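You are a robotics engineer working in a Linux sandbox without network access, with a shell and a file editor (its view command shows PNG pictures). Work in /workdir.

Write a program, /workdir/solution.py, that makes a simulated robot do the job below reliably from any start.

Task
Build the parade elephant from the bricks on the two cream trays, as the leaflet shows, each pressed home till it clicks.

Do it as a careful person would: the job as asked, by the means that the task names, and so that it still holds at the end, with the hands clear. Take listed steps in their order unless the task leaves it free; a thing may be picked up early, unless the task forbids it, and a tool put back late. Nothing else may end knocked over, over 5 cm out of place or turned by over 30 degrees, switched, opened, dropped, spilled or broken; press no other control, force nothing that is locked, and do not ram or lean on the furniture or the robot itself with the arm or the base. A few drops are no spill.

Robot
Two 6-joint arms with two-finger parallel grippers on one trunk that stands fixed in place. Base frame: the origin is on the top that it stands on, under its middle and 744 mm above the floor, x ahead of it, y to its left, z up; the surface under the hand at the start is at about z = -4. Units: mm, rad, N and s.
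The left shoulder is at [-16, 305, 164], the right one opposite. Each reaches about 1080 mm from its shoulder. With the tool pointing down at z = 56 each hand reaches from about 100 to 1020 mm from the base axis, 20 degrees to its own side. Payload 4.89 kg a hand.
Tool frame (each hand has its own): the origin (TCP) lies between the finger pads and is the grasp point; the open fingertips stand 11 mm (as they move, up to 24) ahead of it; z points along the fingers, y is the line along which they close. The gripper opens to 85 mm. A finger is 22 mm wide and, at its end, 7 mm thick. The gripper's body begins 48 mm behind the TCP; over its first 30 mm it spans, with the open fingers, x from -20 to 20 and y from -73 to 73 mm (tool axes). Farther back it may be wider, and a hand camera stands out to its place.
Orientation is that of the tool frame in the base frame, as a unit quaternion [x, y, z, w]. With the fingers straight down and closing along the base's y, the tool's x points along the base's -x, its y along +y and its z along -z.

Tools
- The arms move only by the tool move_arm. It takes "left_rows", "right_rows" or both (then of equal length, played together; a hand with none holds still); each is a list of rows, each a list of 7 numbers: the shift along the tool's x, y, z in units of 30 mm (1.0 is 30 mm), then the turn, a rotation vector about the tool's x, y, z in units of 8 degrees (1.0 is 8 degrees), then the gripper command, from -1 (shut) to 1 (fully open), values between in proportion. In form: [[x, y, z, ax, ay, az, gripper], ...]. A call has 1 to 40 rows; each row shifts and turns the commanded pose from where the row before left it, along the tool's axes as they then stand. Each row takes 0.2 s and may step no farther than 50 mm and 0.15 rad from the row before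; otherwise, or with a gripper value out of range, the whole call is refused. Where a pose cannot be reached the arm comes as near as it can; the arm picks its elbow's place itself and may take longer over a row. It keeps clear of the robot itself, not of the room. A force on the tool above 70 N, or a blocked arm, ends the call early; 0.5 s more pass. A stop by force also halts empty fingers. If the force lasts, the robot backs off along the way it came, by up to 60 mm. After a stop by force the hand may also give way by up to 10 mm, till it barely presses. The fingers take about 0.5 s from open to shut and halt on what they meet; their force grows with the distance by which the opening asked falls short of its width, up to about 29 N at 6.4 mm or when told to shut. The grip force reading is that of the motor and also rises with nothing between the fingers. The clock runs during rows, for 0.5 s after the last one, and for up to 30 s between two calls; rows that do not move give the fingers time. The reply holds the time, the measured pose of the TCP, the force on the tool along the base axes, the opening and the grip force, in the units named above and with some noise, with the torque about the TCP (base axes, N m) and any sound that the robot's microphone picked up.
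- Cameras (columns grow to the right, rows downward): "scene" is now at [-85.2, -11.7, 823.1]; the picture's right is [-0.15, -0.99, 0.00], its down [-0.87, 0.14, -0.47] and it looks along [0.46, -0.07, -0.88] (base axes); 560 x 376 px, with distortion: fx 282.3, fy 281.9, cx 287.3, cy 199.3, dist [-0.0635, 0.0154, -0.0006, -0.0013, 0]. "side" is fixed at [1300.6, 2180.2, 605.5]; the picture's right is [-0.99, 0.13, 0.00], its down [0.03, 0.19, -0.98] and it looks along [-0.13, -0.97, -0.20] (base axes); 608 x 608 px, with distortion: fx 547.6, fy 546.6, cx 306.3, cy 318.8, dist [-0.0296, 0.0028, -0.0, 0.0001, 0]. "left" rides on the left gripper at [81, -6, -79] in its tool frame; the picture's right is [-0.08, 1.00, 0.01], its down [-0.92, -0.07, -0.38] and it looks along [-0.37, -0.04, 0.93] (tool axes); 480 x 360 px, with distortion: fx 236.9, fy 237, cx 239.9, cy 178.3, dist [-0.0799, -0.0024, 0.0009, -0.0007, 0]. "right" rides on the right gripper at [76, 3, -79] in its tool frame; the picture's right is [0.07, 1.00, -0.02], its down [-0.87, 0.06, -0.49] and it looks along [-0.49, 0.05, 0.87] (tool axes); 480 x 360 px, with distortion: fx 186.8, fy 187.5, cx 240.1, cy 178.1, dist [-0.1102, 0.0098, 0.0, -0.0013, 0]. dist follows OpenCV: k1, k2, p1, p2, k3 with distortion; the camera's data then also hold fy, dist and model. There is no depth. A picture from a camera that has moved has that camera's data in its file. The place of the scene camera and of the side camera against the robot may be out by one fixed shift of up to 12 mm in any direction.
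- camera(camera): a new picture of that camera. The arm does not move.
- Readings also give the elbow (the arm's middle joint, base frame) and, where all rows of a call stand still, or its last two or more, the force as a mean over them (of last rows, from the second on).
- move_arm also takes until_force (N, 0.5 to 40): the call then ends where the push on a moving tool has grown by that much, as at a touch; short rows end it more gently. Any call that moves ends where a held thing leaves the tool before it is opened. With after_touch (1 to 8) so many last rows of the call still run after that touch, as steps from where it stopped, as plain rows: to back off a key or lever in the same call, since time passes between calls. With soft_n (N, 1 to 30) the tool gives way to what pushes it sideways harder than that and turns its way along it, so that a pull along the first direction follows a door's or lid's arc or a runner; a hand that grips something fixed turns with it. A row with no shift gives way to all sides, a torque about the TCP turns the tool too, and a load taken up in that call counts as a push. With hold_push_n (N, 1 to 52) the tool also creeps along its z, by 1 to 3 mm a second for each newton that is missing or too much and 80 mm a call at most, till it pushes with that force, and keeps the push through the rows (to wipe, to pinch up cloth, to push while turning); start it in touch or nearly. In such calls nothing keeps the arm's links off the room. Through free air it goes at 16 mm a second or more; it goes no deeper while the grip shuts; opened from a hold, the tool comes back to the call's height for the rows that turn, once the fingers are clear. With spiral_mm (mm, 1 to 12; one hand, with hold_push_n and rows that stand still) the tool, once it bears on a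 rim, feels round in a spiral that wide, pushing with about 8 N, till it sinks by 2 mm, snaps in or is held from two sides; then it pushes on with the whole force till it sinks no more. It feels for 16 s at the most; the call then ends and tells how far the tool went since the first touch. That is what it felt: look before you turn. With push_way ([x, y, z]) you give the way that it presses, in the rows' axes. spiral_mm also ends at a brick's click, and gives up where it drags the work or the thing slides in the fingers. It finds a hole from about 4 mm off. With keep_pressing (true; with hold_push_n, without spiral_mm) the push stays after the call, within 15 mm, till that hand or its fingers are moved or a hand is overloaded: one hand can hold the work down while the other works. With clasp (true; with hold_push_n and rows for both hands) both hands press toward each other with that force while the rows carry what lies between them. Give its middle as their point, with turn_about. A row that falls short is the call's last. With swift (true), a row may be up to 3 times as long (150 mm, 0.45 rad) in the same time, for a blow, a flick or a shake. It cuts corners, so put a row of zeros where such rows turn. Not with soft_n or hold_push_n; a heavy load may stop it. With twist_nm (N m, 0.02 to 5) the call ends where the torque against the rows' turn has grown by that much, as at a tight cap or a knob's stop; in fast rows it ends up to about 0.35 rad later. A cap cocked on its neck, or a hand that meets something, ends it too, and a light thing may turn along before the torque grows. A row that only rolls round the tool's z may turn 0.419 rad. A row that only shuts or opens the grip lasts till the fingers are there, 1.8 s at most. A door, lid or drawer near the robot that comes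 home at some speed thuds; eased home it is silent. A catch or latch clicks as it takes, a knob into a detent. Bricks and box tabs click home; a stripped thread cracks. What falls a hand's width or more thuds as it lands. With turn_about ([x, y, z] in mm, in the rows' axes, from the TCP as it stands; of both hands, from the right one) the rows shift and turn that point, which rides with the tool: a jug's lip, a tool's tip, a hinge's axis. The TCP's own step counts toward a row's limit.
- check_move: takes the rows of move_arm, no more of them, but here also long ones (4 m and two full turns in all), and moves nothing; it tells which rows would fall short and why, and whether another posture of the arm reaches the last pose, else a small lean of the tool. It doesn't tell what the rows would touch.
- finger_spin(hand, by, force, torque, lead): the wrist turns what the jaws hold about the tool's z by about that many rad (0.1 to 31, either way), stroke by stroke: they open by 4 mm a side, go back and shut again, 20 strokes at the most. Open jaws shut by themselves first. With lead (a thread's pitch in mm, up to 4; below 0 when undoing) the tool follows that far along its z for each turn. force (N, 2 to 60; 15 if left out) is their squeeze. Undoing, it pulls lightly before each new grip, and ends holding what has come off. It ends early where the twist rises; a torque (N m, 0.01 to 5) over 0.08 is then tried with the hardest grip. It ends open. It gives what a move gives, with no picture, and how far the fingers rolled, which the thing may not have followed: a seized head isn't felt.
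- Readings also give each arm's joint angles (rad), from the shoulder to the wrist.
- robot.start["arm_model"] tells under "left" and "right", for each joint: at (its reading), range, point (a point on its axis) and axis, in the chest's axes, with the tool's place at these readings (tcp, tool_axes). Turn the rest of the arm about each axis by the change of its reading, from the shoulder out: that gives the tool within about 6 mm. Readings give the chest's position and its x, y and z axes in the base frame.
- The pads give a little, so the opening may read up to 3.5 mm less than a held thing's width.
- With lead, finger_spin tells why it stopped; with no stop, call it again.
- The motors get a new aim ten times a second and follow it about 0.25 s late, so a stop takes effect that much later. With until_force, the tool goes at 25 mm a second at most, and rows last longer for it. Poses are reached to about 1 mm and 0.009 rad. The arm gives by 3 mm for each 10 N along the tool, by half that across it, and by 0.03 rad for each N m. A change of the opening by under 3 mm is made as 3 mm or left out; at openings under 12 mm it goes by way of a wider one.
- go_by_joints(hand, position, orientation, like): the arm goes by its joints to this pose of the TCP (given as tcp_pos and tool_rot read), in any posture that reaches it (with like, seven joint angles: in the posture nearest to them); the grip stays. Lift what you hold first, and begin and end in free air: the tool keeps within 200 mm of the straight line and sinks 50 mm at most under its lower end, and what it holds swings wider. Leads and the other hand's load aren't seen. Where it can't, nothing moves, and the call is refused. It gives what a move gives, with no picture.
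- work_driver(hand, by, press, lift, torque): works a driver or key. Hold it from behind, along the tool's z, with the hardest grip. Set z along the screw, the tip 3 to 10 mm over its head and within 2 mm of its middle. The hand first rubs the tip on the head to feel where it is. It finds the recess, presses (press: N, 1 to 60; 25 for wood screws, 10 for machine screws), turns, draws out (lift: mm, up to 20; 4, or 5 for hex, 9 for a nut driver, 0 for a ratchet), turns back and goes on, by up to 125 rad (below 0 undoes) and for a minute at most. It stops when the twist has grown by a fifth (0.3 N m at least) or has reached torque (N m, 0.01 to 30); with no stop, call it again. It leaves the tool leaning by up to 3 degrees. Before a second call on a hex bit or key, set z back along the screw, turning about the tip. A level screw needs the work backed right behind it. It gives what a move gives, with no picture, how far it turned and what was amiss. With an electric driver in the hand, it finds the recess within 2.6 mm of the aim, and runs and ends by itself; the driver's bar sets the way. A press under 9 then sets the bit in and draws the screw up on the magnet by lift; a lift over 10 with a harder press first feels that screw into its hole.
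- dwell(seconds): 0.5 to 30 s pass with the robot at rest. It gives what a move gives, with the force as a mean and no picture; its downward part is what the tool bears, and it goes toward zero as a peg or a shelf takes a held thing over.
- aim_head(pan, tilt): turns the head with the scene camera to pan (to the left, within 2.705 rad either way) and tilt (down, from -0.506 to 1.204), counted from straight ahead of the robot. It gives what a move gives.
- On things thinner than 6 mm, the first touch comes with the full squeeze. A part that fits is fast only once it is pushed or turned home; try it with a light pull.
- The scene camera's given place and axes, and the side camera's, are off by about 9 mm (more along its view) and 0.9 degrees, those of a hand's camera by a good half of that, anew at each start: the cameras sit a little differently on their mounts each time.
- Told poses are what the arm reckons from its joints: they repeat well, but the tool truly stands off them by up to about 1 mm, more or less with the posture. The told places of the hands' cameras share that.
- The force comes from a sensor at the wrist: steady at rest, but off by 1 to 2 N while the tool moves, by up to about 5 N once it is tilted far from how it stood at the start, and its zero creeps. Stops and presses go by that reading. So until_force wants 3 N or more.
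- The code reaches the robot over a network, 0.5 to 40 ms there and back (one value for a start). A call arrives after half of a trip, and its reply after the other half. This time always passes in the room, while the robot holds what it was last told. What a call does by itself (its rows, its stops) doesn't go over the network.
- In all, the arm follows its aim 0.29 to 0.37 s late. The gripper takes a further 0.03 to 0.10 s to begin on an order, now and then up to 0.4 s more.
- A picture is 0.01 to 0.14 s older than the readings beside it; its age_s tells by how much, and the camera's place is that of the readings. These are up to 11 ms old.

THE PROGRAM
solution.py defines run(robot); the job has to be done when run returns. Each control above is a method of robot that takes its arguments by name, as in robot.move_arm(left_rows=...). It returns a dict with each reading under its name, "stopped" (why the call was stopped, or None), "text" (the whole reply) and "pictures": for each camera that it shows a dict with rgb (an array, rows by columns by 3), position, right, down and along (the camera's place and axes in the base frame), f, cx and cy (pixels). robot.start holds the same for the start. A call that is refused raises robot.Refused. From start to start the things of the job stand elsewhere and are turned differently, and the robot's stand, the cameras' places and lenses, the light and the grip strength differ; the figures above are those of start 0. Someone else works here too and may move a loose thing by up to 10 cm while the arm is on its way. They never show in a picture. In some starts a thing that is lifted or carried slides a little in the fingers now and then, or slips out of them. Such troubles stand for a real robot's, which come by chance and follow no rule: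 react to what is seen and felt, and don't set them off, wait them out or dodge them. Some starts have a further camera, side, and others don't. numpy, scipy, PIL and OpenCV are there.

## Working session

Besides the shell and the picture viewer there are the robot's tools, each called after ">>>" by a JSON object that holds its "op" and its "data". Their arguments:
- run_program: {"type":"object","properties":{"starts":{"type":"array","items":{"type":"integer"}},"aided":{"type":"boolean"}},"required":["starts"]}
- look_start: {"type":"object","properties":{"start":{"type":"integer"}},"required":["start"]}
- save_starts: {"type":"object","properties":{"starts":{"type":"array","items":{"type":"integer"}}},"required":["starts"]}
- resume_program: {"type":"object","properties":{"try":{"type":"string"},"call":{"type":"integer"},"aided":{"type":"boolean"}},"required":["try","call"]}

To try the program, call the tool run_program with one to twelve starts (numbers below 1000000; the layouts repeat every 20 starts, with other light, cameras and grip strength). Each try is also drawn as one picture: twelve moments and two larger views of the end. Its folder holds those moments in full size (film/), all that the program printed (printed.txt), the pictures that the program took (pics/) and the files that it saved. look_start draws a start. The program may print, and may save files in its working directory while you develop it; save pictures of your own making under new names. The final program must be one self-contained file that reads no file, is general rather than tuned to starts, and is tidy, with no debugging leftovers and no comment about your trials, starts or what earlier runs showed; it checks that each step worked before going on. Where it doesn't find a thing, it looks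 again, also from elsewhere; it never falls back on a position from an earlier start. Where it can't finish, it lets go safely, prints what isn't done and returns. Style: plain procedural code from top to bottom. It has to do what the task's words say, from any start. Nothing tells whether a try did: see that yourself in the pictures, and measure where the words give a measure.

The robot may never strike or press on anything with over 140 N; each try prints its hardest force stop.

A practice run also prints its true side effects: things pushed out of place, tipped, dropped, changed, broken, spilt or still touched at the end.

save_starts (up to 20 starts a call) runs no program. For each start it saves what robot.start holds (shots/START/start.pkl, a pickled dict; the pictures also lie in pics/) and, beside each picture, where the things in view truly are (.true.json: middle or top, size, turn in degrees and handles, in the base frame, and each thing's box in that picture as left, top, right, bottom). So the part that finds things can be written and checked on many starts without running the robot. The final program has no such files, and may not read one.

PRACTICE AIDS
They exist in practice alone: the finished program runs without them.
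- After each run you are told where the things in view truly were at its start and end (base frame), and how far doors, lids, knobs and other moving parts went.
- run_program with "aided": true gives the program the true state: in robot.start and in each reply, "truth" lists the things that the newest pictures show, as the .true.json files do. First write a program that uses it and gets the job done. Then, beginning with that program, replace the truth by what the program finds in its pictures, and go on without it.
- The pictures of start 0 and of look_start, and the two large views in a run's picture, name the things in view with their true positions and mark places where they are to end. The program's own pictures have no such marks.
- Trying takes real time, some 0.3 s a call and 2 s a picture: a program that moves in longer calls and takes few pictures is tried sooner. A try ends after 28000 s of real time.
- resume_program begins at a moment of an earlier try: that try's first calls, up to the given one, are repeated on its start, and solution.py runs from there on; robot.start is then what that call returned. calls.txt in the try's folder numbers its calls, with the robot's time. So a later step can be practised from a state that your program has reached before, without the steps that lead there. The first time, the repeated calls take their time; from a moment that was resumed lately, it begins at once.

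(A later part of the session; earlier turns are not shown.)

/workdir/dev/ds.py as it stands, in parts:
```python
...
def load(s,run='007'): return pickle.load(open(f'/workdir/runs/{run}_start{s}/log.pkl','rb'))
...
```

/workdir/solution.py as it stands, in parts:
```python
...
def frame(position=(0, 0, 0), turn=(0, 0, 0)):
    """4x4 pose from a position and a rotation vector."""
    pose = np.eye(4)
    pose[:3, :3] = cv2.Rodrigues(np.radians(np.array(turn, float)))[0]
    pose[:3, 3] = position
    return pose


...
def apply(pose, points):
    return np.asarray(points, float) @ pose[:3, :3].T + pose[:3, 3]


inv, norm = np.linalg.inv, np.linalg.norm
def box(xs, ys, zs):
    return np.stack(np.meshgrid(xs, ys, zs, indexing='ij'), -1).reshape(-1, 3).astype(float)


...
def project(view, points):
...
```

View /tmp/a.png

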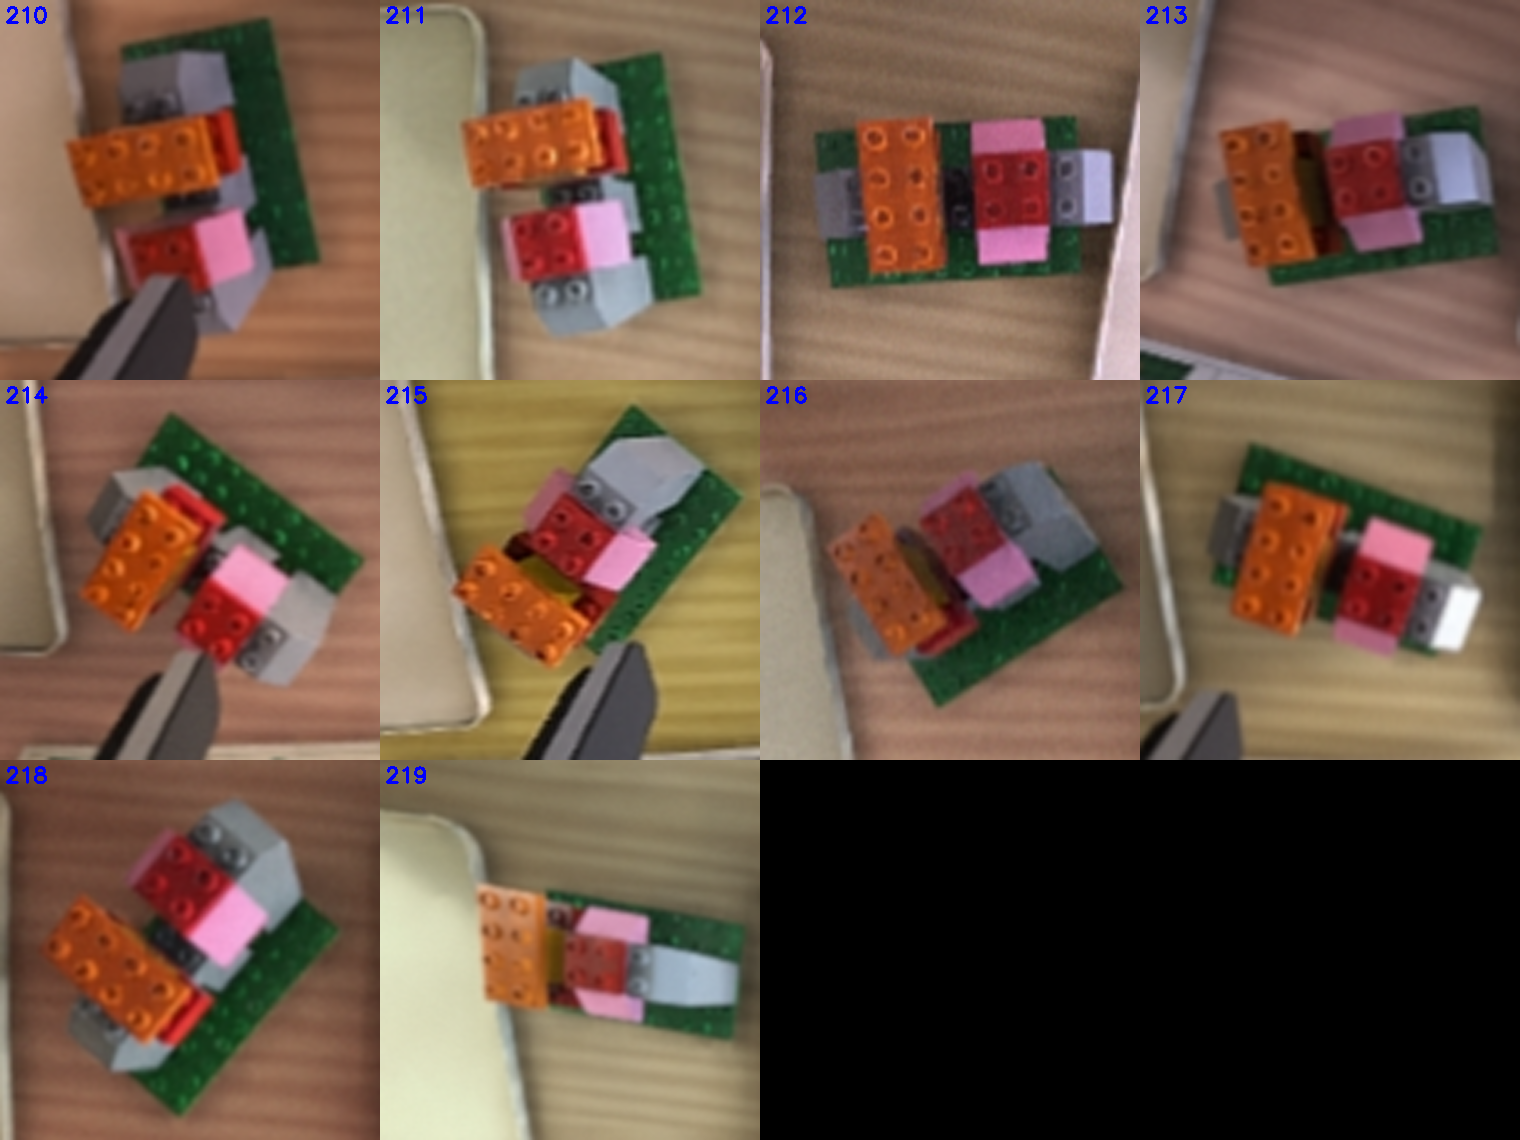

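View /workdir/runs/040_start217/film.png

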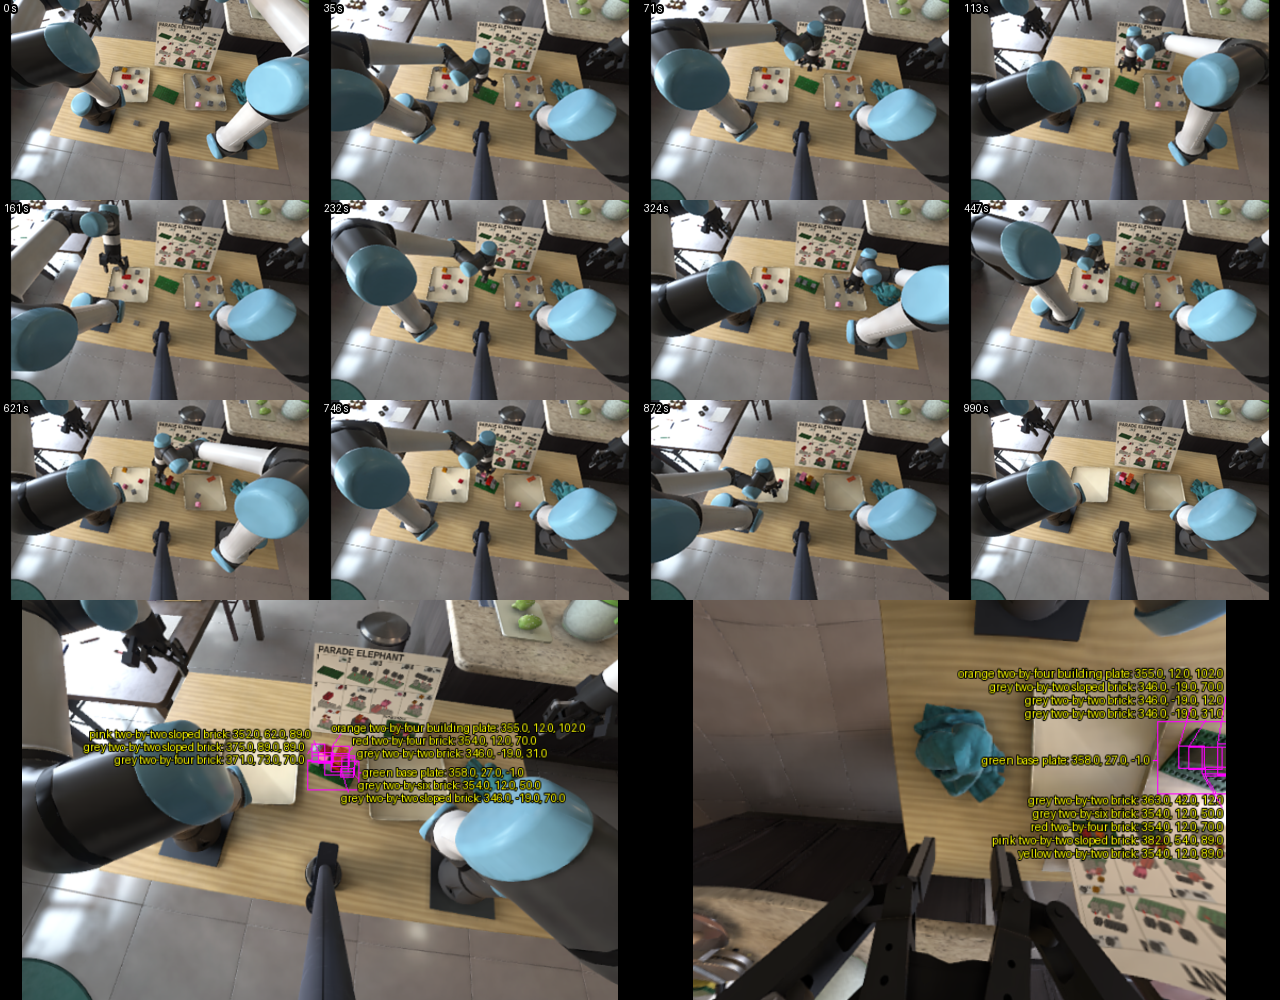

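```bash
cd /workdir && cat > /tmp/v3.py <<'E'
import glob,json,sys,numpy as np,cv2
sys.dont_write_bytecode=True
sys.path.insert(0,'/workdir')
import solution as S
P=S.frame((363,42,31),(0,0,-105))
out=[]
for f in sorted(glob.glob('runs/040_start217/pics/*.png')):
    n=int(f.split('/')[-1].split('_')[0])
    if n<250: continue
    j=json.load(open(f[:-3]+'json')); im=cv2.imread(f)
    T=S.frame(j['position']); T[:3,:3]=np.array([j['right'],j['down'],j['along']]).T
    v={'pose':T,'lens':(j['f'],j['fy'],j['cx'],j['cy'],*j['dist'])}
    pts=S.project(v,S.apply(P,S.box((-16,16),(-16,16),(-9.6,9.6))))
    c=pts.mean(0)
    d=P[:3,:3].T@(T[:3,3]-P[:3,3]); side=abs(d[1])/np.linalg.norm(d)
    if 25<c[0]<455 and 25<c[1]<230: out.append((side,n,im,c,pts))
out.sort(key=lambda o:-o[0]); tiles=[]
for side,n,im,c,pts in sorted(out[:12],key=lambda o:o[1]):
    w=int(np.ptp(pts,axis=0).max()*4.5)
    t=cv2.resize(cv2.getRectSubPix(im,(w,w),tuple(map(float,c))),(380,380),interpolation=cv2.INTER_CUBIC)
    for p in (pts-c)*380/w+190: cv2.circle(t,tuple(map(int,p)),2,(0,255,255),-1)
    cv2.putText(t,str(n),(5,22),0,0.7,(255,0,0),2); tiles.append(t)
while len(tiles)%4: tiles.append(tiles[0]*0)
cv2.imwrite('/tmp/a.png',np.vstack([np.hstack(tiles[i:i+4]) for i in range(0,len(tiles),4)]))
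E
python3 /tmp/v3.py; md5sum solution.py; grep -nE "truth|open\(|imwrite|pickle|json" solution.py; sed -n 1,50p solution.py; sed -n '1400,1489p' solution.py
```

```text
6f93b2bddc3e57b16e2170ba4e43752d  solution.py
702:def in_the_open(arm, pose):
723:    out, back = in_the_open(arm, up), in_the_open(arm, over)
"""Builds the leaflet's parade elephant on the green plate.

The hand cameras are calibrated on the plate.  Parts are found, and measured in the fingers,
by fitting drawings of their known shapes to the pictures.  Units: mm, degrees, N.
"""
import functools
import itertools

import cv2
import numpy as np
from scipy.optimize import least_squares
from scipy.spatial import ConvexHull
from scipy.spatial.transform import Rotation

# ---------------------------------------------------------------- the kit and the leaflet

PITCH, BRICK, THIN = 16.0, 19.2, 6.4
STUD_HEIGHT, STUD_RADIUS, HOLE_RADIUS = 4.5, 4.3, 3.1
WALL, TUBE, SLOPE_LIP = 2.8, (4.2, 6.3), 6.4
TRAY_FLOOR, TRAY_RIM = 4.0, 13.0

# kind: colour, studs along x, studs along y, height, whether it slopes down toward +x
KINDS = {
    'base': ('green', 10, 6, 6.0, False),
    'grey 2x2': ('grey', 2, 2, BRICK, False),
    'grey 2x4': ('grey', 4, 2, BRICK, False),
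    'grey 2x6': ('grey', 6, 2, BRICK, False),
    'grey slope': ('grey', 2, 2, BRICK, True),
    'pink slope': ('pink', 2, 2, BRICK, True),
    'red 2x4': ('red', 4, 2, BRICK, False),
    'yellow 2x2': ('yellow', 2, 2, BRICK, False),
    'red plate': ('red', 2, 2, THIN, False),
    'orange plate': ('orange', 4, 2, THIN, False),
}

# leaflet step, kind, middle in studs from the plate's middle, layer, turn on the plate
LEAFLET = [
    (2, 'grey 2x2', -3, 0, 0, 0), (2, 'grey 2x2', 1, 0, 0, 0), (2, 'grey 2x2', 4, 0, 0, 0),
    (3, 'grey 2x2', -3, 0, 1, 0), (3, 'grey 2x2', 1, 0, 1, 0), (3, 'grey 2x2', 4, 0, 1, 0),
    (4, 'grey 2x2', 4, 0, 2, 0), (4, 'grey 2x6', -1, 0, 2, 0),
    (5, 'red 2x4', -1, 0, 3, 90),
    (6, 'grey 2x4', 3, 0, 3, 0), (6, 'grey slope', -3, 0, 3, 180),
    (7, 'pink slope', 2, -1, 4, -90), (7, 'pink slope', 2, 1, 4, 90),
    (8, 'yellow 2x2', -1, 0, 4, 0), (8, 'grey slope', 4, 0, 4, 0),
    (9, 'orange plate', -1, 0, 5, 90), (9, 'red plate', 2, 0, 5, 0),
]
EAR, BLANKET = 'pink slope', 'red 2x4'

# ---------------------------------------------------------------- geometry



def press_home(scene, arm, kind, place, clicks):
    """Presses on a part that has not yet clicked, ever harder.  Gives how far it stands too high.

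    An ear overhangs and may lever the legs loose; pressing on the far end of the red brick levers them back.
    """
    heights = []
    for shift, force in [(0, 20), (-4, 26), (4, 32), (0, 40), (0, 40)]:
        if arm['clicks'] > clicks or min(heights, default=0) < -SUNK:
            break
        set_grip(arm, 0)
        if arm['clicks'] == clicks or kind != EAR:
            heights = [press_on(scene, arm, place @ frame(spot), 18, force)
                       for spot in pressing_spots(scene, kind, place, shift)]
        for force in (20, 26, 32):
            if arm['clicks'] < clicks and kind == EAR:
                blanket = dict(scene['built'])[BLANKET]
                end = frame((blanket[0, 3], -26 * np.sign(place[1, 3]), place[2, 3]), turn_of(place))
                press_on(scene, arm, raised(end, STUD_HEIGHT), 18 + BRICK, force)
    return 0.0 if arm['clicks'] > clicks else np.mean(heights or [0.0])


def build_in(scene, kind, place):
    """Fetches a part and presses it home on its place.  Tells whether it clicked."""
    for _ in range(8):
        arm = fetch(scene, kind)
        clicks, seated = arm['clicks'], seat(scene, arm)
        for _ in range(3):
            if not seated and still_held(arm):
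                seek_plate(scene, arm)
                seated = still_held(arm) and seat(scene, arm)
        if seated:
            move(arm, [raised(arm['aim'], -1.5)], rest=0)
            let_go(arm)
            if abs(press_home(scene, arm, kind, place, clicks)) < SUNK:
                scene['built'].append((kind, place))
                return arm['clicks'] > clicks
        if still_held(arm):
            put_by(scene, arm, next(other for other in scene['arms'] if other is not arm))
            continue
        below = presumed(scene, kind, arm['tool'][:2, 3], heading(arm['tool']))
        scene['loose'].append(below)
        if not inspect(scene, arm, below):
            survey(scene)
    raise RuntimeError(f'the {kind} did not go in')


def build(scene):
    """Works through the leaflet and has a last look at the whole.  Tells whether every part clicked."""
    all_home = True
    for step, kind, *_ in LEAFLET[len(scene['built']) - 1:]:
        if not build_in(scene, *next_place(scene)):
            print(f'Step {step}: the {kind} sits on its place, but no click was heard.')
            all_home = False
    arm = min(scene['arms'], key=lambda arm: norm((arm['tool'] - scene['plate'])[:2, 3]))
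    set_grip(arm, OPEN)
    seek_plate(scene, arm)
    return all_home


def withdraw(scene, arm):
    """Puts down what the hand still holds and takes it clear of the work."""
    try:
        if still_held(arm):
            put_by(scene, arm, arm)
    except RuntimeError:
        press(arm, arm['aim'][2, 3] - scene['table'], 4)
        let_go(arm)
    park(arm)


def run(robot):
    scene = {'arms': [make_arm(robot, 'left'), make_arm(robot, 'right')], 'table': 0.0, 'built': alone('base'),
             'trays': {}, 'loose': [], 'surveys': 0, 'false spots': []}
    try:
        for arm in scene['arms']:
            park(arm)
        for _ in range(3):
            for arm in scene['arms']:
                calibrate(scene, arm)
            if np.ptp([arm['table'] for arm in scene['arms']]) < 2:
                break
        survey(scene)
        print('The elephant is built.' if build(scene) else 'Not done: not every part is surely pressed home.')
    except (RuntimeError, robot.Refused) as trouble:
        missing = [f'{kind} (step {step})' for step, kind, *_ in LEAFLET[len(scene['built']) - 1:]]
        print(f"Stopped: {trouble}.  Not done: {', '.join(missing) or 'the last check'}.")
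    for arm in sorted(scene['arms'], key=lambda arm: arm['load'] is not None):
        withdraw(scene, arm)
```

View /tmp/a.png

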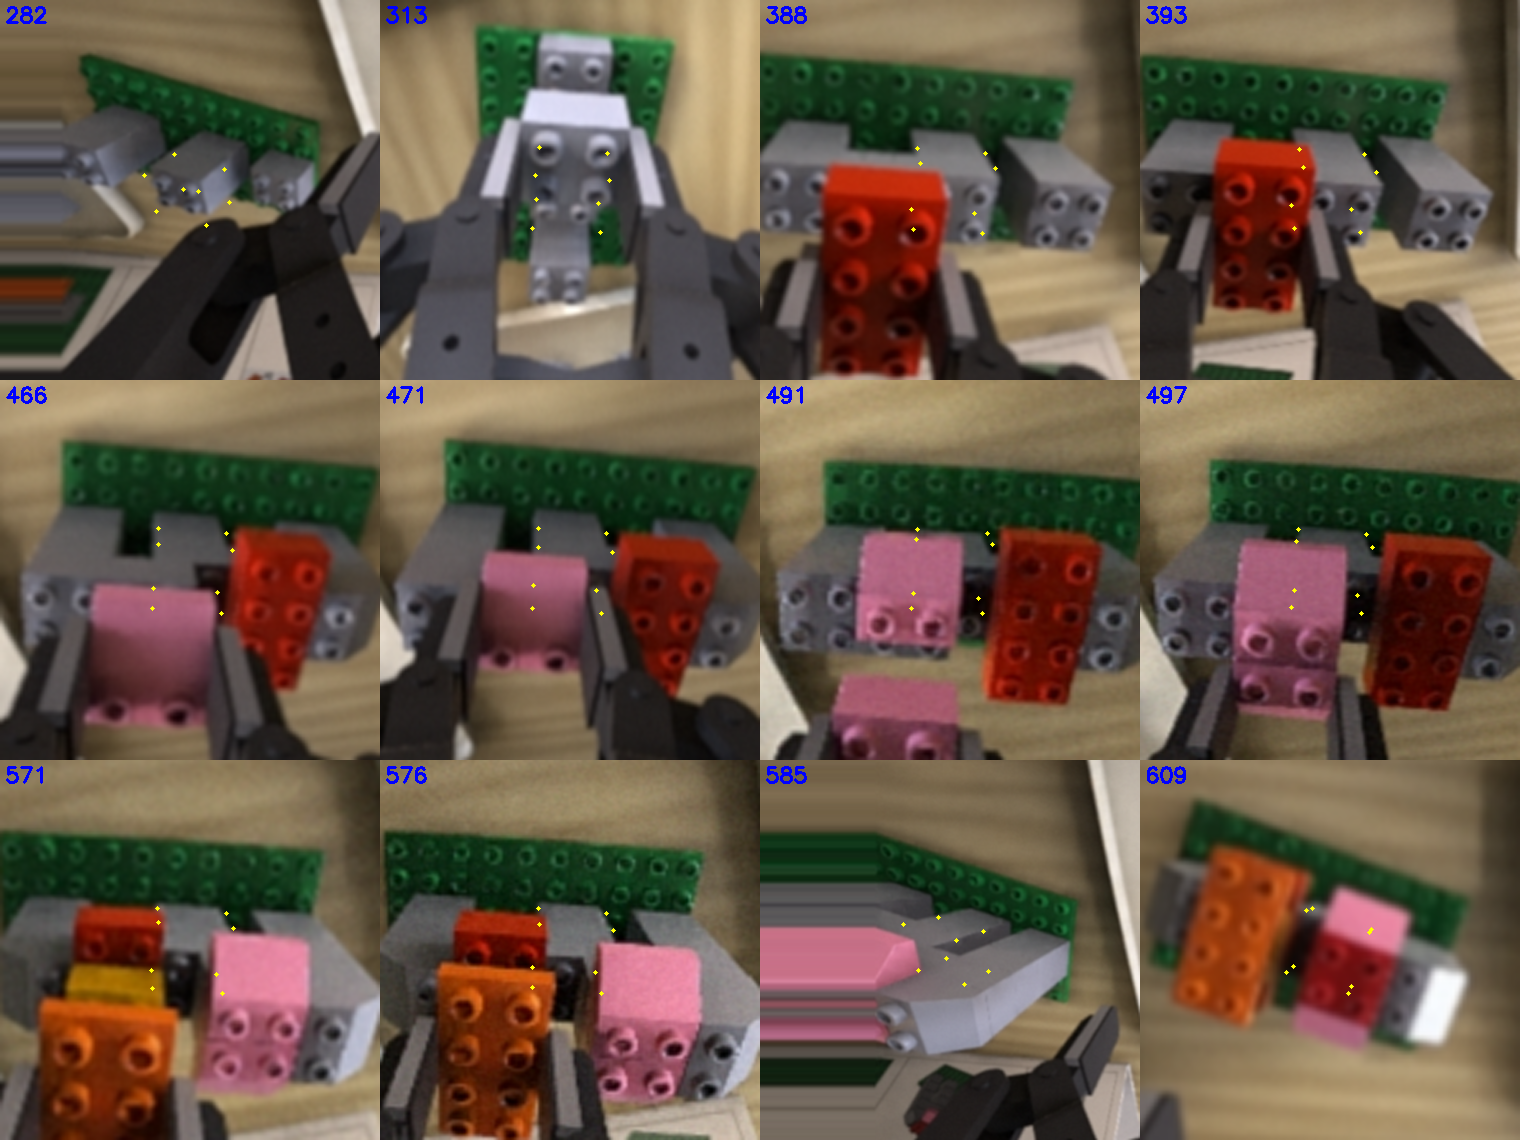

